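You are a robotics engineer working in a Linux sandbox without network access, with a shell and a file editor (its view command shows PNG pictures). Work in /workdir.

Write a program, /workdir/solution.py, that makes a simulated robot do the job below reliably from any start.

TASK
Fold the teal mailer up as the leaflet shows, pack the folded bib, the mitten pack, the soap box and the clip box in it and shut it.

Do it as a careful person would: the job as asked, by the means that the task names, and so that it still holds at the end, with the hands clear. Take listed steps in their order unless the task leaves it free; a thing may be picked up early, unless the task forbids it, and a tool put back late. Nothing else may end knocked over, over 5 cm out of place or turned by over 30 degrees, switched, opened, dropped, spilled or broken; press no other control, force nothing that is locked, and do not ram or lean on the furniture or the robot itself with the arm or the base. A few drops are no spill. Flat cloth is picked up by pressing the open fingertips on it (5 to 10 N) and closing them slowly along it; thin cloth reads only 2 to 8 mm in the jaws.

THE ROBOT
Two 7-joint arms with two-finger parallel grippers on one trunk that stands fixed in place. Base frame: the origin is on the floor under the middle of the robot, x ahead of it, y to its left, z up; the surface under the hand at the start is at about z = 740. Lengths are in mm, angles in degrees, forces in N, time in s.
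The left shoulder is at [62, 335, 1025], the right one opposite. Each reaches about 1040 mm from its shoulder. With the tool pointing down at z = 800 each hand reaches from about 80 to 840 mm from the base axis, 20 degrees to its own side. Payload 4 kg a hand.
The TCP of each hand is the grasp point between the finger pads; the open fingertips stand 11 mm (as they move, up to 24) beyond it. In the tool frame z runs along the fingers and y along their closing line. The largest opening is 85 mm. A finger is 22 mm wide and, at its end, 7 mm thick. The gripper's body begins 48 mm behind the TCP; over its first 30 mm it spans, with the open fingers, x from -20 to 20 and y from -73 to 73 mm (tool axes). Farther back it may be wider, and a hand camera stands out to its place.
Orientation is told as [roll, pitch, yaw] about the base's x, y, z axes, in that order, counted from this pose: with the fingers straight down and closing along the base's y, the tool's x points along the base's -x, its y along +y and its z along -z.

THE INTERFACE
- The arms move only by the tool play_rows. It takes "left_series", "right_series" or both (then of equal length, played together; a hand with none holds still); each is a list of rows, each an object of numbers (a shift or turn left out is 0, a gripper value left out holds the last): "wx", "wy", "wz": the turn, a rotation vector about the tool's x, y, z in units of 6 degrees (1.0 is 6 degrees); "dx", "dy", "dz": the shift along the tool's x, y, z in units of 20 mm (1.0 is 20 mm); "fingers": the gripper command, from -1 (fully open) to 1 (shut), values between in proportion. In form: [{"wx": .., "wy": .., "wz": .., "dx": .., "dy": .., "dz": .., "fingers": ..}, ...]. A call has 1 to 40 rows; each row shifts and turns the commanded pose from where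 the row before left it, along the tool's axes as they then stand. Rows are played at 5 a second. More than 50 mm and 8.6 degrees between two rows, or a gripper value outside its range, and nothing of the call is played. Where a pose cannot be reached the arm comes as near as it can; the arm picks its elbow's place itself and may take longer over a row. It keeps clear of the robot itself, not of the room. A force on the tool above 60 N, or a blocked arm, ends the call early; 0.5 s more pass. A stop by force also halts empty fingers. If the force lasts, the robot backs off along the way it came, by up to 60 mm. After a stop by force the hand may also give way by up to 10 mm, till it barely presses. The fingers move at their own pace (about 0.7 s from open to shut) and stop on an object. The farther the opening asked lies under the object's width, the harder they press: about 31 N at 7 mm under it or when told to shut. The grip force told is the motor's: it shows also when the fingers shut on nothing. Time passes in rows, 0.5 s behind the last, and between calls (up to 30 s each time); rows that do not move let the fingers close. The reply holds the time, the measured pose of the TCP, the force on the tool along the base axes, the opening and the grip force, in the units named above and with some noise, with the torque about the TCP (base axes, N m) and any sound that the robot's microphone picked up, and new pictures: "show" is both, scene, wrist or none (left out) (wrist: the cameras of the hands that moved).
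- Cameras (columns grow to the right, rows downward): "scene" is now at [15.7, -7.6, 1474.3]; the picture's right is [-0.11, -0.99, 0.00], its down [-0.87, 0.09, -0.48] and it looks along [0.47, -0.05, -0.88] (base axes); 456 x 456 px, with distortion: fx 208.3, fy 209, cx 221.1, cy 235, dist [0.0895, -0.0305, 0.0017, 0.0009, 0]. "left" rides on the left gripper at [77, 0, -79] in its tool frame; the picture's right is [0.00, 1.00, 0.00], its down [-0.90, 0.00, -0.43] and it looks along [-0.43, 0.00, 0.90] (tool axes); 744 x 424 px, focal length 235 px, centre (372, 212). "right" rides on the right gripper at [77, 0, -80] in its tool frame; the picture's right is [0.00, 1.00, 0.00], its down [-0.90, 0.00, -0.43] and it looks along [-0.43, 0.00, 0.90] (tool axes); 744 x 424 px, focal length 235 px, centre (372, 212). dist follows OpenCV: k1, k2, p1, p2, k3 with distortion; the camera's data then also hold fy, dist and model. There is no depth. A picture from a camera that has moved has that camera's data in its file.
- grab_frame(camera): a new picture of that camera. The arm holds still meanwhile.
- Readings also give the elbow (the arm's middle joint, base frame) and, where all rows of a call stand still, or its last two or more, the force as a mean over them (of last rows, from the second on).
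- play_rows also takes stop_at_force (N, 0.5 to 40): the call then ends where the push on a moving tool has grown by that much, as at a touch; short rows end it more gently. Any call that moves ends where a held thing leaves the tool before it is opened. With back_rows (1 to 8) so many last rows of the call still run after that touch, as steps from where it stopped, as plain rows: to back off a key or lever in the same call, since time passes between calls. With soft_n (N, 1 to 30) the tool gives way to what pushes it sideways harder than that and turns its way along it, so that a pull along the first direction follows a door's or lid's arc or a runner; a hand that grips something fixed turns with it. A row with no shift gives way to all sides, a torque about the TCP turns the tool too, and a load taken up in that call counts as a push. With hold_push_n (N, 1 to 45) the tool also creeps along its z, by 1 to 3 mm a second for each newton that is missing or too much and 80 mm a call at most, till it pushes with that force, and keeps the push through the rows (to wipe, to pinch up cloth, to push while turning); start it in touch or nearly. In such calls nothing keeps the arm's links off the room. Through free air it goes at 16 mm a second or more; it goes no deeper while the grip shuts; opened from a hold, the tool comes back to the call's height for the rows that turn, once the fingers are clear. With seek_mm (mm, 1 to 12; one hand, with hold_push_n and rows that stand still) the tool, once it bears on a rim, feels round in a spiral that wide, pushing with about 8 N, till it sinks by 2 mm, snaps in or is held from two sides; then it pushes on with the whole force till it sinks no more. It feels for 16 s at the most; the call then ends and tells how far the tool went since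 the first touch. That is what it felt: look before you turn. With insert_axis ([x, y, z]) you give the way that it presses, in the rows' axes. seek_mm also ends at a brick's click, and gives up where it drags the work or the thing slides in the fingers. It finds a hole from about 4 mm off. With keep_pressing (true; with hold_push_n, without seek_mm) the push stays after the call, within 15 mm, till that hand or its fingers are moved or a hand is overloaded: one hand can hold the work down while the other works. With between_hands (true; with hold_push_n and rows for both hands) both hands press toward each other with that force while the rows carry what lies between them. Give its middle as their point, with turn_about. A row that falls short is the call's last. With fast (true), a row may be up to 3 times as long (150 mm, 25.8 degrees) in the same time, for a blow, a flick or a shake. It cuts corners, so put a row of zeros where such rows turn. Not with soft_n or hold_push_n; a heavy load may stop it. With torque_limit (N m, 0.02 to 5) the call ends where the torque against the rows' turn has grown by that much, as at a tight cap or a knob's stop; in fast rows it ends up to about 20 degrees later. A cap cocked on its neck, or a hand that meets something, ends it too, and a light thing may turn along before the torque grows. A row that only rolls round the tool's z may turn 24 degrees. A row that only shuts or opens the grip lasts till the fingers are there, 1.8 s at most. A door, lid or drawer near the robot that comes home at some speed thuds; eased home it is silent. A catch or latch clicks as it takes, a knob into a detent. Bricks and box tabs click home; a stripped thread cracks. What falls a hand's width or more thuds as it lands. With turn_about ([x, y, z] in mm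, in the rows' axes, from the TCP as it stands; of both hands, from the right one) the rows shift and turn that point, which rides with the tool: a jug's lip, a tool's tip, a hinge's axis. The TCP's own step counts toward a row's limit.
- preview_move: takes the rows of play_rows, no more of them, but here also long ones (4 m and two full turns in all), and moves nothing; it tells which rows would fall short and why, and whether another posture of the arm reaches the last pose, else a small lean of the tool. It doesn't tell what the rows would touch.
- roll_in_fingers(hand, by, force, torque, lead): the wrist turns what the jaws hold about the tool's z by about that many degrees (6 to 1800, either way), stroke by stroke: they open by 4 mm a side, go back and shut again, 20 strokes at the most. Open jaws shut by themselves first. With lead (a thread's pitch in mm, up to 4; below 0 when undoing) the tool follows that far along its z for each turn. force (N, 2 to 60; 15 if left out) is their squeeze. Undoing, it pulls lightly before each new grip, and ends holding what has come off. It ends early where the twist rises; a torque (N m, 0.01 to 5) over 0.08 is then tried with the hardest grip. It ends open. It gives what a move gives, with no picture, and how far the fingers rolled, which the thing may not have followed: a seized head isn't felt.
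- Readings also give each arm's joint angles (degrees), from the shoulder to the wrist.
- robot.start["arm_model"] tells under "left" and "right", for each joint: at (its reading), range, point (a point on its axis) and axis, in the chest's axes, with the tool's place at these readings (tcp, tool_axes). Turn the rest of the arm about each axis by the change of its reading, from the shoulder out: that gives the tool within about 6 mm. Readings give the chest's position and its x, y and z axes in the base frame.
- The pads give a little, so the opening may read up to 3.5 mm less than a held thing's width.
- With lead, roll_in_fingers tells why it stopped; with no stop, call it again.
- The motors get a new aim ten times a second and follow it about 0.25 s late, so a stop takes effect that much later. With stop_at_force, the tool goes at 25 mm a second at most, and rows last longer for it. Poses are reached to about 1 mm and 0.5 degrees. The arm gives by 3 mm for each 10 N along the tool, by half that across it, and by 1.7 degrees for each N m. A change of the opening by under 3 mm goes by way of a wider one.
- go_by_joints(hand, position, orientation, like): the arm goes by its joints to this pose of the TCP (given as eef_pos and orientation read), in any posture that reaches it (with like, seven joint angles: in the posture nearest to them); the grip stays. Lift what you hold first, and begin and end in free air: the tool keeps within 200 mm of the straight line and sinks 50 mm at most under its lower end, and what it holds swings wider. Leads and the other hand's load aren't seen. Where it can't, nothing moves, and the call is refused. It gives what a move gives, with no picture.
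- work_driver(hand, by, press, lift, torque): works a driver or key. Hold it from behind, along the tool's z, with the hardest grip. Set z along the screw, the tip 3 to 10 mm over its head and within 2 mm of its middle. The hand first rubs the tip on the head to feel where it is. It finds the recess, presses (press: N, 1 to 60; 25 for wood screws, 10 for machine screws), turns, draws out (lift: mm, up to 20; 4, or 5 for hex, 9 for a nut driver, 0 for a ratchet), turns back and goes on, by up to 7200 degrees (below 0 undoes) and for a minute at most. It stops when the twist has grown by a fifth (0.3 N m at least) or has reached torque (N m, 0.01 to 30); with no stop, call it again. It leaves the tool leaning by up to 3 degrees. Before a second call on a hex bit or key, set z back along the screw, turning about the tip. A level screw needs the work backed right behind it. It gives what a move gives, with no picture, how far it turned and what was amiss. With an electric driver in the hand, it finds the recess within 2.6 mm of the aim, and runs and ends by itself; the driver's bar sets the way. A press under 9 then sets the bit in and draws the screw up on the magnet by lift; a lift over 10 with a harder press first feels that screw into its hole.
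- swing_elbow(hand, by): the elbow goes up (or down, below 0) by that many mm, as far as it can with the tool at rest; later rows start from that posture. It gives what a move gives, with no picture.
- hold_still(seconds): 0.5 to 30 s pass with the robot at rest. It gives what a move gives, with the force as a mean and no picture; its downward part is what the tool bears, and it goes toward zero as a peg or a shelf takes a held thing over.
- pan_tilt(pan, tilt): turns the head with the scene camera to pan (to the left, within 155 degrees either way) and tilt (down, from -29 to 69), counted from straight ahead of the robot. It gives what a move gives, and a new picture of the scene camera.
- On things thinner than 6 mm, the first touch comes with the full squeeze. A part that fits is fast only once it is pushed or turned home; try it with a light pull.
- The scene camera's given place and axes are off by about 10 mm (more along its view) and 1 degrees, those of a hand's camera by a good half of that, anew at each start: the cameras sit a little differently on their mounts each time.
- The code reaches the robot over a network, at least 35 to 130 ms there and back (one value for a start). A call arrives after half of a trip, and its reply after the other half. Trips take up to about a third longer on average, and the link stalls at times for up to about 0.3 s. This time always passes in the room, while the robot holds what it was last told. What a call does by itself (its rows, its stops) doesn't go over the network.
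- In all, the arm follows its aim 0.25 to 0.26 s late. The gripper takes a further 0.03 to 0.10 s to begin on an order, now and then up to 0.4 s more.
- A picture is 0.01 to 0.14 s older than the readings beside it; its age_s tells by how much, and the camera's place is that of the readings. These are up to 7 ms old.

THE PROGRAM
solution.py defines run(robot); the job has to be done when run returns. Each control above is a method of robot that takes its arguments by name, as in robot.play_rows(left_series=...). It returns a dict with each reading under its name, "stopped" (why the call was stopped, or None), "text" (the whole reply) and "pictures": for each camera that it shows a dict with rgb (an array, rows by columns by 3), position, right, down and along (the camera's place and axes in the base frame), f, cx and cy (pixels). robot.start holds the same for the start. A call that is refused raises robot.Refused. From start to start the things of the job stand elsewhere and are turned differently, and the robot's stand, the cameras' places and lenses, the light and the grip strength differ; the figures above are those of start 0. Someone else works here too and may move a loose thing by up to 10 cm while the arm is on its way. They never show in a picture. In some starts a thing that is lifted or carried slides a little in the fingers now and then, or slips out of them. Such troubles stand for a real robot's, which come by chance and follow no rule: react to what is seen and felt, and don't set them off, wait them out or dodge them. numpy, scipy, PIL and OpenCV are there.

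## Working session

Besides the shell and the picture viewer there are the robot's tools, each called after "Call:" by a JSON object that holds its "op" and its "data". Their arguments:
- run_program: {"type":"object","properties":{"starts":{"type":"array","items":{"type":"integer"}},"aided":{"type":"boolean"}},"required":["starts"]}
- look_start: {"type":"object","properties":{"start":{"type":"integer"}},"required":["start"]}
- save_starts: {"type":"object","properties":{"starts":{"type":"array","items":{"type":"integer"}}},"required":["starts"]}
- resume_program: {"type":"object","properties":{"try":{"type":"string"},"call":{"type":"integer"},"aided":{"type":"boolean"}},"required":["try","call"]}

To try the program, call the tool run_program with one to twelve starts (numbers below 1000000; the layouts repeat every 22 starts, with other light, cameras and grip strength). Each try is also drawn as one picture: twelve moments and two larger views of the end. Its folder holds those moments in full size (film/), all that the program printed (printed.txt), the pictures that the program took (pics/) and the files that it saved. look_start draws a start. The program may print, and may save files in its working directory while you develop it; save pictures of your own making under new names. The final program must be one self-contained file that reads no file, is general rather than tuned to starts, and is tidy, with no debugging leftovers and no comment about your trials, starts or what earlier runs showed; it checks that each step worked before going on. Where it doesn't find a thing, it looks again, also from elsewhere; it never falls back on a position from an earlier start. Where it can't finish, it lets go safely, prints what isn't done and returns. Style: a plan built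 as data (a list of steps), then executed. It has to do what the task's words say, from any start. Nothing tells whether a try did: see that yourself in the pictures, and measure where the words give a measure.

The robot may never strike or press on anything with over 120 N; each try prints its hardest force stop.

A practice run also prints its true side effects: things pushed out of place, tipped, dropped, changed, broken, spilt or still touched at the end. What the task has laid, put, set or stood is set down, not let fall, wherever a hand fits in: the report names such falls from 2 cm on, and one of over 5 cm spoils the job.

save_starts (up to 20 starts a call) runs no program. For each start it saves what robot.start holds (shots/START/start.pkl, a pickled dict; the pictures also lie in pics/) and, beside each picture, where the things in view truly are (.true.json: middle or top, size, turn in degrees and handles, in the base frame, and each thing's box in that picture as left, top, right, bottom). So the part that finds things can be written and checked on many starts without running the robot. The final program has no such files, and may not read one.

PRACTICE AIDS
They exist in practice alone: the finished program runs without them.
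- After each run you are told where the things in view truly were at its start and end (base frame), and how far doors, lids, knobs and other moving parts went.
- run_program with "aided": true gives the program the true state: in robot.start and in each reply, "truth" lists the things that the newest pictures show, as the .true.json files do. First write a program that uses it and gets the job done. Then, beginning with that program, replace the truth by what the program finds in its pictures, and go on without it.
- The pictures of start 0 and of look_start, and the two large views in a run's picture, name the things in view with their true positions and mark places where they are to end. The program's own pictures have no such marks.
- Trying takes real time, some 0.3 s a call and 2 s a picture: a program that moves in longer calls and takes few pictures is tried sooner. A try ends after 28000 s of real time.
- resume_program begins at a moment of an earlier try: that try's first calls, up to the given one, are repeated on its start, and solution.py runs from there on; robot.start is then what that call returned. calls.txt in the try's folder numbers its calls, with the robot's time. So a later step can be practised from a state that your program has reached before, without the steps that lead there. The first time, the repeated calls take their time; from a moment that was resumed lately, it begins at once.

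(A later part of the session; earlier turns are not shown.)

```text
truly, at the end (base frame, mm): teal mailer middle [521.0, -27.0, 741.0], turned -91.0 degrees; folded bib middle [529.0, 32.0, 751.0], turned -6.0 degrees; teal mailer inside top [525.0, -27.0, 743.0], turned -91.0 degrees; mitten pack middle [528.0, -89.0, 751.0], turned 5.0 degrees; soap box middle [547.0, -26.0, 752.0], turned 89.0 degrees; clip box middle [503.0, -27.0, 751.0], turned -90.0 degrees; teal mailer left wall top middle [523.0, 73.0, 805.0], turned to 89.6 degrees (shut 90.0, open 0.0); teal mailer right wall top middle [519.0, -128.0, 805.0], turned to 89.8 degrees (shut 90.0, open 0.0); teal mailer left outer wall middle [523.0, 76.0, 773.0], turned to 89.6 degrees (shut 90.0, open 0.0); teal mailer right outer wall middle [519.0, -131.0, 773.0], turned to 89.6 degrees (shut 90.0, open 0.0); teal mailer left lid wing middle [523.0, 63.0, 779.0], turned to 94.3 degrees (shut 90.0, open 0.0); teal mailer right lid wing middle [520.0, -118.0, 779.0], turned to 94.5 degrees (shut 90.0, open 0.0); teal mailer right front ear middle [484.0, -127.0, 773.0], turned to 89.5 degrees (shut 90.0, open 0.0); teal mailer right inner wall middle [519.0, -124.0, 774.0], turned to 89.6 degrees (shut 90.0, open 0.0); teal mailer lid middle [521.0, -27.0, 802.0], turned to 91.0 degrees (shut 90.0, open 0.0); teal mailer back wall middle [581.0, -29.0, 773.0], turned to 91.2 degrees (shut 90.0, open 0.0)
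truly, parts that move: teal mailer right front ear turns from 90 (shut) to 0 (open) degrees: -0 at the start, -0 to 152.9 on the way, 89.5 at the end; teal mailer right inner wall turns from 90 (shut) to 0 (open) degrees: 0 at the start, 0 to 109.3 on the way, 89.6 at the end; teal mailer right wall top turns from 90 (shut) to 0 (open) degrees: 0 at the start, 0 to 99.3 on the way, 89.8 at the end; teal mailer left inner wall turns from 90 (shut) to 0 (open) degrees: 0 at the start, 0 to 109.8 on the way, 89.7 at the end; teal mailer right outer wall turns from 90 (shut) to 0 (open) degrees: -0 at the start, -0 to 90.4 on the way, 89.6 at the end; teal mailer left wall top turns from 90 (shut) to 0 (open) degrees: 0 at the start, -0.5 to 99.4 on the way, 89.6 at the end; teal mailer left outer wall turns from 90 (shut) to 0 (open) degrees: -0 at the start, -0.6 to 90.4 on the way, 89.6 at the end; teal mailer left front ear turns from 90 (shut) to 0 (open) degrees: -0 at the start, -0 to 152 on the way, 89.7 at the end
The mailer is folded, packed and shut.

start 99: the program ran to its end; ended at 1568 s after 541 calls; force stops 0; side effects: none; picture: runs/082_start99/film.png
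truly, at the start (base frame, mm): teal mailer middle [586.0, -6.0, 741.0], turned 145.0 degrees; folded bib middle [577.0, 258.0, 748.0], turned 150.0 degrees; teal mailer inside top [584.0, -9.0, 743.0], turned 145.0 degrees; mitten pack middle [724.0, 333.0, 748.0], turned 74.0 degrees; soap box middle [554.0, -338.0, 749.0], turned 98.0 degrees; clip box middle [642.0, -323.0, 748.0], turned 19.0 degrees; teal mailer lid middle [481.0, -154.0, 741.0], turned to -0.0 degrees (shut 90.0, open 0.0); teal mailer left lid wing middle [575.0, -222.0, 741.0], turned to 0.0 degrees (shut 90.0, open 0.0); teal mailer tuck flap middle [431.0, -225.0, 741.0], turned to -0.0 degrees (shut 90.0, open 0.0); teal mailer back wall middle [533.0, -81.0, 741.0], turned to -0.0 degrees (shut 90.0, open 0.0); teal mailer right inner wall middle [420.0, 112.0, 741.0], turned to -0.0 degrees (shut 90.0, open 0.0); teal mailer right wall top middle [448.0, 93.0, 741.0], turned to -0.0 degrees (shut 90.0, open 0.0); teal mailer left back ear middle [637.0, -153.0, 741.0], turned to 0.0 degrees (shut 90.0, open 0.0); teal mailer right outer wall middle [476.0, 72.0, 741.0], turned to -0.0 degrees (shut 90.0, open 0.0); teal mailer right front ear middle [535.0, 142.0, 741.0], turned to -0.0 degrees (shut 90.0, open 0.0); teal mailer right lid wing middle [386.0, -88.0, 741.0], turned to 0.0 degrees (shut 90.0, open 0.0)
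truly, at the end (base frame, mm): teal mailer middle [525.0, 12.0, 741.0], turned -93.0 degrees; folded bib middle [540.0, 70.0, 751.0], turned -8.0 degrees; teal mailer inside top [529.0, 12.0, 743.0], turned -93.0 degrees; mitten pack middle [531.0, -51.0, 751.0], turned 2.0 degrees; soap box middle [554.0, 12.0, 752.0], turned -94.0 degrees; clip box middle [505.0, 12.0, 751.0], turned 87.0 degrees; teal mailer left wall top middle [529.0, 112.0, 804.0], turned to 91.1 degrees (shut 90.0, open 0.0); teal mailer right wall top middle [520.0, -88.0, 805.0], turned to 88.8 degrees (shut 90.0, open 0.0); teal mailer left outer wall middle [529.0, 116.0, 773.0], turned to 89.6 degrees (shut 90.0, open 0.0); teal mailer right outer wall middle [520.0, -91.0, 773.0], turned to 89.6 degrees (shut 90.0, open 0.0); teal mailer left lid wing middle [529.0, 102.0, 779.0], turned to 95.6 degrees (shut 90.0, open 0.0); teal mailer left inner wall middle [529.0, 108.0, 773.0], turned to 88.3 degrees (shut 90.0, open 0.0); teal mailer right lid wing middle [521.0, -78.0, 779.0], turned to 94.2 degrees (shut 90.0, open 0.0); teal mailer right front ear middle [485.0, -86.0, 773.0], turned to 89.5 degrees (shut 90.0, open 0.0); teal mailer right inner wall middle [520.0, -84.0, 774.0], turned to 90.5 degrees (shut 90.0, open 0.0); teal mailer lid middle [525.0, 12.0, 802.0], turned to 91.0 degrees (shut 90.0, open 0.0)
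truly, parts that move: teal mailer lid turns from 90 (shut) to 0 (open) degrees: -0 at the start, -5.6 to 91 on the way, 91 at the end; teal mailer left lid wing turns from 90 (shut) to 0 (open) degrees: 0 at the start, 0 to 161.9 on the way, 95.6 at the end; teal mailer tuck flap turns from 90 (shut) to 0 (open) degrees: -0 at the start, -0 to 96.8 on the way, 88.6 at the end; teal mailer back wall turns from 90 (shut) to 0 (open) degrees: -0 at the start, -0 to 149.1 on the way, 91.2 at the end; teal mailer right inner wall turns from 90 (shut) to 0 (open) degrees: -0 at the start, -0 to 109.3 on the way, 90.5 at the end; teal mailer right wall top turns from 90 (shut) to 0 (open) degrees: -0 at the start, -0 to 99.2 on the way, 88.8 at the end; teal mailer left back ear turns from 90 (shut) to 0 (open) degrees: 0 at the start, -32.8 to 143.4 on the way, 89.5 at the end; teal mailer right outer wall turns from 90 (shut) to 0 (open) degrees: -0 at the start, -0.8 to 90.3 on the way, 89.6 at the end
The mailer is folded, packed and shut.

start 100: the program ran to its end; ended at 1561 s after 551 calls; force stops 0; side effects: none; picture: runs/082_start100/film.png
truly, at the start (base frame, mm): teal mailer middle [559.0, 204.0, 741.0], turned -146.0 degrees; folded bib middle [683.0, 436.0, 748.0], turned -172.0 degrees; teal mailer inside top [561.0, 201.0, 743.0], turned -146.0 degrees; mitten pack middle [444.0, 435.0, 748.0], turned 61.0 degrees; soap box middle [659.0, -159.0, 749.0], turned 112.0 degrees; clip box middle [465.0, -91.0, 748.0], turned -60.0 degrees; teal mailer right inner wall middle [389.0, 90.0, 741.0], turned to 0.0 degrees (shut 90.0, open 0.0); teal mailer right wall top middle [418.0, 109.0, 741.0], turned to -0.0 degrees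 (shut 90.0, open 0.0); teal mailer right back ear middle [504.0, 58.0, 741.0], turned to 0.0 degrees (shut 90.0, open 0.0); teal mailer right outer wall middle [447.0, 129.0, 741.0], turned to -0.0 degrees (shut 90.0, open 0.0); teal mailer right lid wing middle [566.0, -12.0, 741.0], turned to 0.0 degrees (shut 90.0, open 0.0); teal mailer right front ear middle [403.0, 208.0, 741.0], turned to -0.0 degrees (shut 90.0, open 0.0); teal mailer back wall middle [610.0, 128.0, 741.0], turned to -0.0 degrees (shut 90.0, open 0.0); teal mailer left front ear middle [613.0, 351.0, 741.0], turned to -0.0 degrees (shut 90.0, open 0.0); teal mailer lid middle [661.0, 53.0, 741.0], turned to -0.0 degrees (shut 90.0, open 0.0); teal mailer front wall middle [507.0, 280.0, 741.0], turned to 0.0 degrees (shut 90.0, open 0.0)
truly, at the end (base frame, mm): teal mailer middle [522.0, -9.0, 741.0], turned -93.0 degrees; folded bib middle [535.0, 48.0, 751.0], turned -8.0 degrees; teal mailer inside top [526.0, -9.0, 743.0], turned -93.0 degrees; mitten pack middle [526.0, -69.0, 751.0], turned 3.0 degrees; soap box middle [553.0, -11.0, 752.0], turned 87.0 degrees; clip box middle [505.0, -8.0, 751.0], turned -94.0 degrees; teal mailer left wall top middle [527.0, 91.0, 804.0], turned to 92.9 degrees (shut 90.0, open 0.0); teal mailer right wall top middle [517.0, -109.0, 804.0], turned to 90.8 degrees (shut 90.0, open 0.0); teal mailer left outer wall middle [527.0, 94.0, 773.0], turned to 89.6 degrees (shut 90.0, open 0.0); teal mailer right outer wall middle [517.0, -112.0, 773.0], turned to 89.6 degrees (shut 90.0, open 0.0); teal mailer left lid wing middle [527.0, 82.0, 779.0], turned to 92.5 degrees (shut 90.0, open 0.0); teal mailer right lid wing middle [518.0, -99.0, 779.0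], turned to 95.4 degrees (shut 90.0, open 0.0); teal mailer right inner wall middle [518.0, -105.0, 773.0], turned to 88.6 degrees (shut 90.0, open 0.0); teal mailer right front ear middle [483.0, -107.0, 772.0], turned to 89.5 degrees (shut 90.0, open 0.0); blue plug middle [582.0, -505.0, 746.0], turned -90.0 degrees; teal mailer lid middle [522.0, -9.0, 802.0], turned to 91.0 degrees (shut 90.0, open 0.0)
truly, parts that move: teal mailer right inner wall turns from 90 (shut) to 0 (open) degrees: 0 at the start, 0 to 109.8 on the way, 88.6 at the end; teal mailer right wall top turns from 90 (shut) to 0 (open) degrees: -0 at the start, -0 to 99.3 on the way, 90.8 at the end; teal mailer right back ear turns from 90 (shut) to 0 (open) degrees: 0 at the start, -30.6 to 149.9 on the way, 89.5 at the end; teal mailer right outer wall turns from 90 (shut) to 0 (open) degrees: -0 at the start, -0 to 90.3 on the way, 89.6 at the end; teal mailer right lid wing turns from 90 (shut) to 0 (open) degrees: 0 at the start, 0 to 160.5 on the way, 95.4 at the end; teal mailer right front ear turns from 90 (shut) to 0 (open) degrees: -0 at the start, -0 to 149.9 on the way, 89.5 at the end; teal mailer back wall turns from 90 (shut) to 0 (open) degrees: -0 at the start, -0 to 148.6 on the way, 91.2 at the end; teal mailer left front ear turns from 90 (shut) to 0 (open) degrees: -0 at the start, -0 to 149.7 on the way, 89.5 at the end
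The mailer is folded, packed and shut.

start 101: the program ran to its end; ended at 1485 s after 493 calls; force stops 0; side effects: none; picture: runs/082_start101/film.png
truly, at the start (base frame, mm): teal mailer middle [498.0, -16.0, 741.0], turned -69.0 degrees; folded bib middle [511.0, 327.0, 748.0], turned 178.0 degrees; teal mailer inside top [502.0, -14.0, 743.0], turned -69.0 degrees; mitten pack middle [690.0, 302.0, 748.0], turned -34.0 degrees; soap box middle [555.0, -378.0, 749.0], turned -69.0 degrees; clip box middle [734.0, -165.0, 748.0], turned -105.0 degrees; teal mailer right wall top middle [559.0, -174.0, 741.0], turned to 0.0 degrees (shut 90.0, open 0.0); teal mailer right outer wall middle [547.0, -142.0, 741.0], turned to -0.0 degrees (shut 90.0, open 0.0); teal mailer right front ear middle [459.0, -167.0, 741.0], turned to -0.0 degrees (shut 90.0, open 0.0); teal mailer right inner wall middle [572.0, -206.0, 741.0], turned to 0.0 degrees (shut 90.0, open 0.0); teal mailer left back ear middle [537.0, 135.0, 741.0], turned to 0.0 degrees (shut 90.0, open 0.0); teal mailer left wall top middle [437.0, 143.0, 741.0], turned to 0.0 degrees (shut 90.0, open 0.0); teal mailer left inner wall middle [425.0, 175.0, 741.0], turned to 0.0 degrees (shut 90.0, open 0.0); teal mailer left outer wall middle [450.0, 110.0, 741.0], turned to -0.0 degrees (shut 90.0, open 0.0); teal mailer right back ear middle [629.0, -102.0, 741.0], turned to 0.0 degrees (shut 90.0, open 0.0); teal mailer left lid wing middle [628.0, 158.0, 741.0], turned to 0.0 degrees (shut 90.0, open 0.0)
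truly, at the end (base frame, mm): teal mailer middle [514.0, -5.0, 741.0], turned -91.0 degrees; folded bib middle [520.0, 52.0, 751.0], turned -6.0 degrees; teal mailer inside top [518.0, -5.0, 743.0], turned -91.0 degrees; mitten pack middle [518.0, -69.0, 751.0], turned -176.0 degrees; soap box middle [540.0, -6.0, 752.0], turned 89.0 degrees; clip box middle [496.0, -5.0, 751.0], turned -92.0 degrees; teal mailer left wall top middle [515.0, 95.0, 804.0], turned to 92.5 degrees (shut 90.0, open 0.0); teal mailer right wall top middle [512.0, -105.0, 805.0], turned to 89.4 degrees (shut 90.0, open 0.0); teal mailer left outer wall middle [515.0, 98.0, 773.0], turned to 89.6 degrees (shut 90.0, open 0.0); teal mailer right outer wall middle [512.0, -109.0, 773.0], turned to 89.6 degrees (shut 90.0, open 0.0); teal mailer left lid wing middle [515.0, 85.0, 779.0], turned to 94.1 degrees (shut 90.0, open 0.0); teal mailer left inner wall middle [515.0, 91.0, 773.0], turned to 86.8 degrees (shut 90.0, open 0.0); teal mailer right lid wing middle [512.0, -96.0, 779.0], turned to 93.1 degrees (shut 90.0, open 0.0); teal mailer right front ear middle [477.0, -105.0, 773.0], turned to 89.5 degrees (shut 90.0, open 0.0); teal mailer right inner wall middle [512.0, -102.0, 774.0], turned to 90.0 degrees (shut 90.0, open 0.0); teal mailer lid middle [514.0, -5.0, 802.0], turned to 91.0 degrees (shut 90.0, open 0.0)
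truly, parts that move: teal mailer right wall top turns from 90 (shut) to 0 (open) degrees: 0 at the start, 0 to 99.4 on the way, 89.4 at the end; teal mailer right outer wall turns from 90 (shut) to 0 (open) degrees: -0 at the start, -0 to 90.3 on the way, 89.6 at the end; teal mailer right front ear turns from 90 (shut) to 0 (open) degrees: -0 at the start, -0 to 151.6 on the way, 89.5 at the end; teal mailer right inner wall turns from 90 (shut) to 0 (open) degrees: 0 at the start, 0 to 109.2 on the way, 90 at the end; teal mailer left back ear turns from 90 (shut) to 0 (open) degrees: 0 at the start, -49.3 to 145.8 on the way, 89.5 at the end; teal mailer left wall top turns from 90 (shut) to 0 (open) degrees: 0 at the start, -0.5 to 99.4 on the way, 92.5 at the end; teal mailer left inner wall turns from 90 (shut) to 0 (open) degrees: 0 at the start, 0 to 108.2 on the way, 86.8 at the end; teal mailer left outer wall turns from 90 (shut) to 0 (open) degrees: -0 at the start, -0 to 90.4 on the way, 89.6 at the end
The mailer is folded, packed and shut.

start 102: the program ran to its end; ended at 1439 s after 472 calls; force stops 0; side effects: none; picture: runs/082_start102/film.png
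truly, at the start (base frame, mm): teal mailer middle [504.0, 24.0, 741.0], turned -97.0 degrees; folded bib middle [533.0, 453.0, 748.0], turned 2.0 degrees; teal mailer inside top [508.0, 24.0, 743.0], turned -97.0 degrees; mitten pack middle [695.0, 351.0, 748.0], turned -142.0 degrees; soap box middle [602.0, -296.0, 749.0], turned -175.0 degrees; clip box middle [664.0, -234.0, 748.0], turned -180.0 degrees; teal mailer right inner wall middle [478.0, -178.0, 741.0], turned to 0.0 degrees (shut 90.0, open 0.0); teal mailer right wall top middle [482.0, -144.0, 741.0], turned to 0.0 degrees (shut 90.0, open 0.0); teal mailer right outer wall middle [487.0, -110.0, 741.0], turned to -0.0 degrees (shut 90.0, open 0.0); teal mailer right back ear middle [578.0, -113.0, 741.0], turned to 0.0 degrees (shut 90.0, open 0.0); teal mailer left inner wall middle [530.0, 227.0, 741.0], turned to 0.0 degrees (shut 90.0, open 0.0); teal mailer left wall top middle [525.0, 192.0, 741.0], turned to 0.0 degrees (shut 90.0, open 0.0); teal mailer left outer wall middle [521.0, 158.0, 741.0], turned to -0.0 degrees (shut 90.0, open 0.0); teal mailer left front ear middle [430.0, 161.0, 741.0], turned to -0.0 degrees (shut 90.0, open 0.0); teal mailer right front ear middle [398.0, -90.0, 741.0], turned to -0.0 degrees (shut 90.0, open 0.0); teal mailer left back ear middle [610.0, 138.0, 741.0], turned to 0.0 degrees (shut 90.0, open 0.0)
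truly, at the end (base frame, mm): teal mailer middle [519.0, -7.0, 741.0], turned -90.0 degrees; folded bib middle [529.0, 51.0, 751.0], turned 176.0 degrees; teal mailer inside top [523.0, -7.0, 743.0], turned -90.0 degrees; mitten pack middle [524.0, -69.0, 751.0], turned -175.0 degrees; soap box middle [547.0, -7.0, 752.0], turned 92.0 degrees; clip box middle [502.0, -6.0, 751.0], turned -90.0 degrees; teal mailer left wall top middle [519.0, 93.0, 804.0], turned to 91.8 degrees (shut 90.0, open 0.0); teal mailer right wall top middle [519.0, -107.0, 805.0], turned to 89.7 degrees (shut 90.0, open 0.0); teal mailer left outer wall middle [519.0, 96.0, 773.0], turned to 89.6 degrees (shut 90.0, open 0.0); teal mailer right outer wall middle [519.0, -111.0, 773.0], turned to 89.6 degrees (shut 90.0, open 0.0); teal mailer left lid wing middle [519.0, 83.0, 779.0], turned to 95.3 degrees (shut 90.0, open 0.0); teal mailer right front ear middle [484.0, -107.0, 773.0], turned to 89.5 degrees (shut 90.0, open 0.0); teal mailer right lid wing middle [520.0, -97.0, 779.0], turned to 94.8 degrees (shut 90.0, open 0.0); teal mailer right inner wall middle [519.0, -103.0, 774.0], turned to 89.6 degrees (shut 90.0, open 0.0); blue plug middle [582.0, -555.0, 746.0], turned -90.0 degrees; teal mailer lid middle [519.0, -7.0, 802.0], turned to 91.0 degrees (shut 90.0, open 0.0)
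truly, parts that move: teal mailer right inner wall turns from 90 (shut) to 0 (open) degrees: 0 at the start, 0 to 109.7 on the way, 89.6 at the end; teal mailer right wall top turns from 90 (shut) to 0 (open) degrees: 0 at the start, -0.1 to 99.4 on the way, 89.7 at the end; teal mailer right outer wall turns from 90 (shut) to 0 (open) degrees: -0 at the start, -0 to 90.4 on the way, 89.6 at the end; teal mailer right back ear turns from 90 (shut) to 0 (open) degrees: 0 at the start, -28.6 to 152.5 on the way, 89.5 at the end; teal mailer left inner wall turns from 90 (shut) to 0 (open) degrees: 0 at the start, 0 to 110.1 on the way, 87.6 at the end; teal mailer left wall top turns from 90 (shut) to 0 (open) degrees: 0 at the start, -0.5 to 99.4 on the way, 91.8 at the end; teal mailer left outer wall turns from 90 (shut) to 0 (open) degrees: -0 at the start, -0 to 90.4 on the way, 89.6 at the end; teal mailer left front ear turns from 90 (shut) to 0 (open) degrees: -0 at the start, -0 to 153.4 on the way, 89.8 at the end
The mailer is folded, packed and shut.

start 107: the program ran to its end; ended at 1489 s after 503 calls; force stops 0; side effects: none; picture: runs/082_start107/film.png
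truly, at the start (base frame, mm): teal mailer middle [575.0, 16.0, 741.0], turned -117.0 degrees; folded bib middle [603.0, 438.0, 748.0], turned 95.0 degrees; teal mailer inside top [578.0, 15.0, 743.0], turned -117.0 degrees; mitten pack middle [714.0, 301.0, 748.0], turned 83.0 degrees; soap box middle [506.0, -314.0, 749.0], turned -2.0 degrees; clip box middle [581.0, -236.0, 748.0], turned -106.0 degrees; teal mailer right inner wall middle [482.0, -166.0, 741.0], turned to 0.0 degrees (shut 90.0, open 0.0); teal mailer right wall top middle [498.0, -135.0, 741.0], turned to 0.0 degrees (shut 90.0, open 0.0); teal mailer right outer wall middle [514.0, -104.0, 741.0], turned to -0.0 degrees (shut 90.0, open 0.0); teal mailer right back ear middle [598.0, -138.0, 741.0], turned to 0.0 degrees (shut 90.0, open 0.0); teal mailer left front ear middle [551.0, 171.0, 741.0], turned to -0.0 degrees (shut 90.0, open 0.0); teal mailer right front ear middle [436.0, -56.0, 741.0], turned to -0.0 degrees (shut 90.0, open 0.0); teal mailer right lid wing middle [686.0, -169.0, 741.0], turned to 0.0 degrees (shut 90.0, open 0.0); teal mailer left outer wall middle [636.0, 137.0, 741.0], turned to -0.0 degrees (shut 90.0, open 0.0); teal mailer front wall middle [493.0, 58.0, 741.0], turned to 0.0 degrees (shut 90.0, open 0.0); teal mailer left wall top middle [652.0, 168.0, 741.0], turned to 0.0 degrees (shut 90.0, open 0.0)
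truly, at the end (base frame, mm): teal mailer middle [520.0, 34.0, 741.0], turned -92.0 degrees; folded bib middle [531.0, 93.0, 751.0], turned -7.0 degrees; teal mailer inside top [524.0, 34.0, 743.0], turned -92.0 degrees; mitten pack middle [529.0, -29.0, 751.0], turned 4.0 degrees; soap box middle [550.0, 35.0, 752.0], turned 86.0 degrees; clip box middle [501.0, 36.0, 751.0], turned 87.0 degrees; teal mailer left wall top middle [523.0, 134.0, 805.0], turned to 89.6 degrees (shut 90.0, open 0.0); teal mailer right wall top middle [516.0, -66.0, 805.0], turned to 89.0 degrees (shut 90.0, open 0.0); teal mailer left outer wall middle [523.0, 138.0, 773.0], turned to 89.6 degrees (shut 90.0, open 0.0); teal mailer right outer wall middle [516.0, -69.0, 773.0], turned to 89.6 degrees (shut 90.0, open 0.0); teal mailer left lid wing middle [523.0, 124.0, 779.0], turned to 93.9 degrees (shut 90.0, open 0.0); teal mailer right front ear middle [480.0, -65.0, 774.0], turned to 89.5 degrees (shut 90.0, open 0.0); teal mailer right lid wing middle [517.0, -56.0, 779.0], turned to 93.5 degrees (shut 90.0, open 0.0); teal mailer right inner wall middle [516.0, -62.0, 774.0], turned to 90.4 degrees (shut 90.0, open 0.0); teal mailer lid middle [520.0, 34.0, 802.0], turned to 90.9 degrees (shut 90.0, open 0.0); teal mailer back wall middle [579.0, 32.0, 773.0], turned to 91.2 degrees (shut 90.0, open 0.0)
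truly, parts that move: teal mailer right inner wall turns from 90 (shut) to 0 (open) degrees: 0 at the start, 0 to 109.6 on the way, 90.4 at the end; teal mailer right wall top turns from 90 (shut) to 0 (open) degrees: 0 at the start, 0 to 99.4 on the way, 89 at the end; teal mailer right outer wall turns from 90 (shut) to 0 (open) degrees: -0 at the start, -0 to 90.4 on the way, 89.6 at the end; teal mailer right back ear turns from 90 (shut) to 0 (open) degrees: 0 at the start, -47.8 to 150.2 on the way, 89.5 at the end; teal mailer left front ear turns from 90 (shut) to 0 (open) degrees: -0 at the start, -0 to 152 on the way, 89.5 at the end; teal mailer right front ear turns from 90 (shut) to 0 (open) degrees: -0 at the start, -0 to 152.8 on the way, 89.5 at the end; teal mailer right lid wing turns from 90 (shut) to 0 (open) degrees: 0 at the start, 0 to 161.7 on the way, 93.5 at the end; teal mailer left outer wall turns from 90 (shut) to 0 (open) degrees: -0 at the start, -0.1 to 90.3 on the way, 89.6 at the end
The mailer is folded, packed and shut.

start 157: the program ran to its end; ended at 1842 s after 556 calls; force stops 0; side effects: none; picture: runs/082_start157/film.png
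truly, at the start (base frame, mm): teal mailer middle [507.0, -370.0, 741.0], turned -140.0 degrees; folded bib middle [701.0, -105.0, 748.0], turned -30.0 degrees; teal mailer inside top [510.0, -373.0, 743.0], turned -140.0 degrees; mitten pack middle [888.0, -422.0, 748.0], turned 55.0 degrees; soap box middle [205.0, -693.0, 749.0], turned 28.0 degrees; clip box middle [278.0, -568.0, 748.0], turned 51.0 degrees; teal mailer right wall top middle [376.0, -478.0, 741.0], turned to 0.0 degrees (shut 90.0, open 0.0); teal mailer right inner wall middle [350.0, -500.0, 741.0], turned to 0.0 degrees (shut 90.0, open 0.0); teal mailer right back ear middle [467.0, -521.0, 741.0], turned to 0.0 degrees (shut 90.0, open 0.0); teal mailer right outer wall middle [403.0, -456.0, 741.0], turned to -0.0 degrees (shut 90.0, open 0.0); teal mailer right lid wing middle [535.0, -585.0, 741.0], turned to 0.0 degrees (shut 90.0, open 0.0); teal mailer right front ear middle [352.0, -381.0, 741.0], turned to -0.0 degrees (shut 90.0, open 0.0); teal mailer back wall middle [566.0, -441.0, 741.0], turned to -0.0 degrees (shut 90.0, open 0.0); teal mailer lid middle [624.0, -511.0, 741.0], turned to -0.0 degrees (shut 90.0, open 0.0); teal mailer front wall middle [449.0, -299.0, 741.0], turned to 0.0 degrees (shut 90.0, open 0.0); teal mailer tuck flap middle [679.0, -577.0, 741.0], turned to -0.0 degrees (shut 90.0, open 0.0)
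truly, at the end (base frame, mm): teal mailer middle [570.0, -225.0, 741.0], turned -90.0 degrees; folded bib middle [578.0, -163.0, 751.0], turned 176.0 degrees; teal mailer inside top [574.0, -225.0, 743.0], turned -90.0 degrees; mitten pack middle [577.0, -284.0, 751.0], turned -176.0 degrees; soap box middle [599.0, -223.0, 752.0], turned 90.0 degrees; clip box middle [551.0, -224.0, 751.0], turned 91.0 degrees; teal mailer left wall top middle [569.0, -124.0, 804.0], turned to 90.7 degrees (shut 90.0, open 0.0); teal mailer right wall top middle [570.0, -325.0, 805.0], turned to 90.1 degrees (shut 90.0, open 0.0); teal mailer left outer wall middle [569.0, -121.0, 773.0], turned to 89.6 degrees (shut 90.0, open 0.0); teal mailer right outer wall middle [570.0, -328.0, 773.0], turned to 89.6 degrees (shut 90.0, open 0.0); teal mailer left lid wing middle [570.0, -134.0, 779.0], turned to 94.1 degrees (shut 90.0, open 0.0); teal mailer right lid wing middle [570.0, -315.0, 779.0], turned to 94.3 degrees (shut 90.0, open 0.0); teal mailer right inner wall middle [570.0, -321.0, 773.0], turned to 89.3 degrees (shut 90.0, open 0.0); teal mailer right front ear middle [536.0, -325.0, 773.0], turned to 89.5 degrees (shut 90.0, open 0.0); teal mailer right back ear middle [603.0, -325.0, 771.0], turned to 89.5 degrees (shut 90.0, open 0.0); teal mailer lid middle [570.0, -225.0, 802.0], turned to 90.9 degrees (shut 90.0, open 0.0)
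truly, parts that move: teal mailer right wall top turns from 90 (shut) to 0 (open) degrees: 0 at the start, 0 to 99.4 on the way, 90.1 at the end; teal mailer right inner wall turns from 90 (shut) to 0 (open) degrees: 0 at the start, 0 to 108.3 on the way, 89.3 at the end; teal mailer right back ear turns from 90 (shut) to 0 (open) degrees: 0 at the start, -43.7 to 151 on the way, 89.5 at the end; teal mailer right outer wall turns from 90 (shut) to 0 (open) degrees: -0 at the start, -0 to 90.4 on the way, 89.6 at the end; teal mailer right lid wing turns from 90 (shut) to 0 (open) degrees: 0 at the start, 0 to 159.1 on the way, 94.3 at the end; teal mailer right front ear turns from 90 (shut) to 0 (open) degrees: -0 at the start, -0 to 150.4 on the way, 89.5 at the end; teal mailer back wall turns from 90 (shut) to 0 (open) degrees: -0 at the start, -0 to 151.8 on the way, 91.2 at the end; teal mailer lid turns from 90 (shut) to 0 (open) degrees: -0 at the start, -5.7 to 91 on the way, 90.9 at the end
The mailer is folded, packed and shut.
```

```bash
cd /workdir; ls runs/082_start97 runs/082_start97/pics | tail -40; tail -100 runs/082_start97/calls.txt | cut -c1-220
```

```text
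436_right.json
436_right.png
445_right.json
445_right.png
461_right.json
461_right.png
468_right.json
468_right.png
477_right.json
477_right.png
486_right.json
486_right.png
491_right.json
491_right.png
499_right.json
499_right.png
508_right.json
508_right.png
527_left.json
527_left.png
534_right.json
534_right.png
554_right.json
554_right.png
567_right.json
567_right.png
575_left.json
575_left.png
582_right.json
582_right.png
600_right.json
600_right.png
610_right.json
610_right.png
628_right.json
628_right.png
636_right.json
636_right.png
651_right.json
651_right.png
504 1453.3 s play_rows
505 1455.8 s play_rows
506 1458.2 s play_rows
507 1466.8 s play_rows
508 1468.2 s play_rows
509 1469.3 s hold_still
510 1470.7 s play_rows
511 1471.7 s play_rows
512 1473.4 s go_by_joints
513 1473.5 s grab_frame
514 1475.9 s play_rows
515 1477.5 s play_rows
516 1479.4 s play_rows
517 1480.5 s hold_still
518 1481.4 s play_rows
519 1482.5 s hold_still
520 1497.6 s go_by_joints
521 1497.8 s grab_frame
522 1510.8 s go_by_joints
523 1513.0 s play_rows
524 1514.0 s play_rows
525 1516.8 s play_rows
526 1518.6 s play_rows
527 1519.5 s go_by_joints
528 1519.7 s grab_frame
529 1525.8 s go_by_joints
530 1527.0 s play_rows
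531 1528.1 s hold_still
532 1536.8 s play_rows
533 1543.9 s play_rows
534 1545.7 s play_rows
535 1549.5 s play_rows
536 1553.1 s play_rows
537 1554.7 s play_rows
538 1555.8 s hold_still
539 1557.0 s play_rows
540 1558.1 s hold_still
541 1559.6 s play_rows
542 1560.7 s hold_still
543 1562.2 s play_rows
544 1566.4 s go_by_joints
545 1566.5 s grab_frame
546 1569.0 s play_rows
547 1570.1 s hold_still
548 1571.0 s go_by_joints
549 1573.2 s play_rows
550 1574.2 s hold_still
551 1575.2 s play_rows
552 1578.5 s play_rows
553 1580.3 s play_rows
554 1590.0 s go_by_joints
555 1590.1 s grab_frame
556 1597.2 s go_by_joints
557 1598.6 s play_rows
558 1599.7 s hold_still
559 1608.7 s play_rows
560 1610.9 s play_rows
561 1612.7 s play_rows
562 1616.5 s play_rows
563 1620.4 s play_rows
564 1621.9 s play_rows
565 1623.0 s hold_still
566 1624.2 s play_rows
567 1625.3 s hold_still
568 1626.7 s play_rows
569 1628.1 s play_rows
570 1629.2 s hold_still
571 1632.8 s go_by_joints
572 1632.9 s grab_frame
573 1635.4 s play_rows
574 1636.2 s go_by_joints
575 1638.4 s play_rows
576 1639.4 s play_rows
577 1642.3 s play_rows
578 1644.1 s play_rows
579 1653.8 s go_by_joints
580 1653.9 s grab_frame
581 1661.0 s go_by_joints
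582 1662.3 s play_rows
583 1671.4 s play_rows
584 1673.6 s play_rows
585 1675.2 s play_rows
586 1679.0 s play_rows
587 1682.8 s play_rows
588 1684.4 s play_rows
589 1685.5 s hold_still
590 1686.7 s play_rows
591 1687.8 s hold_still
592 1689.4 s play_rows
593 1690.9 s play_rows
594 1694.5 s go_by_joints
595 1694.6 s grab_frame
596 1696.3 s play_rows
597 1697.5 s hold_still
598 1698.7 s play_rows
599 1699.7 s play_rows
600 1701.1 s play_rows
601 1702.2 s hold_still
602 1711.3 s go_by_joints
603 1717.2 s go_by_joints
```

View /workdir/runs/082_start97/film.png

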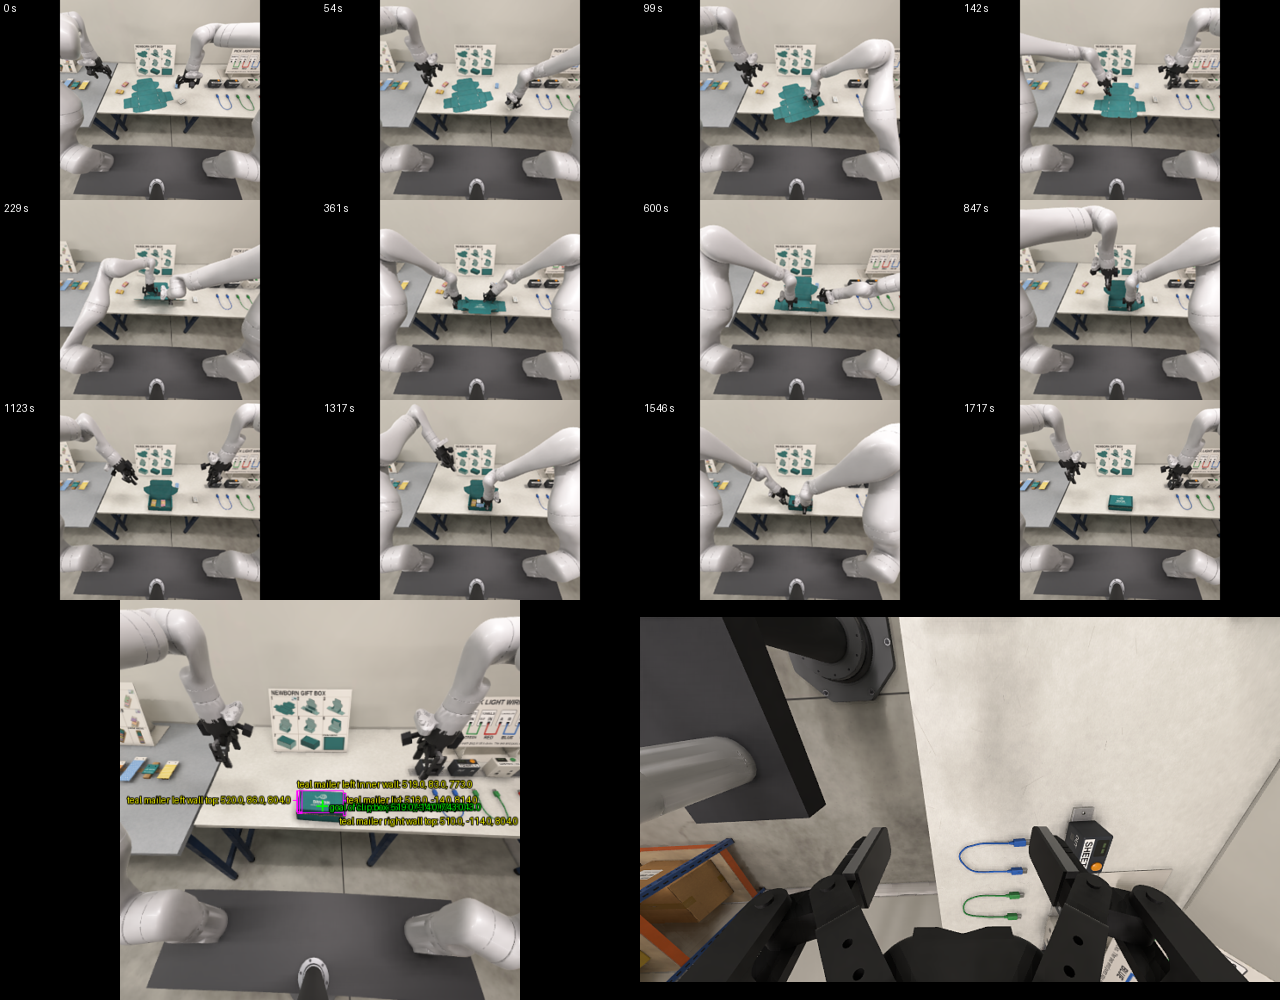

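```bash
cd /workdir; python - <<'P'
from PIL import Image
import glob
fs=sorted(glob.glob('runs/082_start97/pics/*.png'))[-9:]
print(fs)
W=Image.new('RGB',(3*560,3*424))
for i,f in enumerate(fs): W.paste(Image.open(f).crop((92,0,652,424)),(i%3*560,i//3*424))
W.save('pics/a.png')
P
tail -32 runs/082_start98/calls.txt
```

```text
['runs/082_start97/pics/554_right.png', 'runs/082_start97/pics/567_right.png', 'runs/082_start97/pics/575_left.png', 'runs/082_start97/pics/582_right.png', 'runs/082_start97/pics/600_right.png', 'runs/082_start97/pics/610_right.png', 'runs/082_start97/pics/628_right.png', 'runs/082_start97/pics/636_right.png', 'runs/082_start97/pics/651_right.png']
455 1361.2 s play_rows
456 1362.7 s play_rows
457 1377.7 s go_by_joints
458 1377.8 s grab_frame
459 1391.4 s go_by_joints
460 1393.5 s play_rows
461 1394.5 s play_rows
462 1397.3 s play_rows
463 1399.0 s play_rows
464 1399.9 s go_by_joints
465 1399.9 s grab_frame
466 1406.7 s go_by_joints
467 1407.8 s play_rows
468 1417.0 s play_rows
469 1424.3 s play_rows
470 1426.9 s play_rows
471 1430.3 s play_rows
472 1432.6 s play_rows
473 1434.0 s play_rows
474 1435.0 s hold_still
475 1436.2 s play_rows
476 1437.2 s hold_still
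477 1438.6 s play_rows
478 1440.0 s play_rows
479 1443.6 s go_by_joints
480 1443.7 s grab_frame
481 1446.1 s play_rows
482 1447.2 s play_rows
483 1448.2 s play_rows
484 1449.4 s play_rows
485 1458.6 s go_by_joints
486 1465.0 s go_by_joints
```

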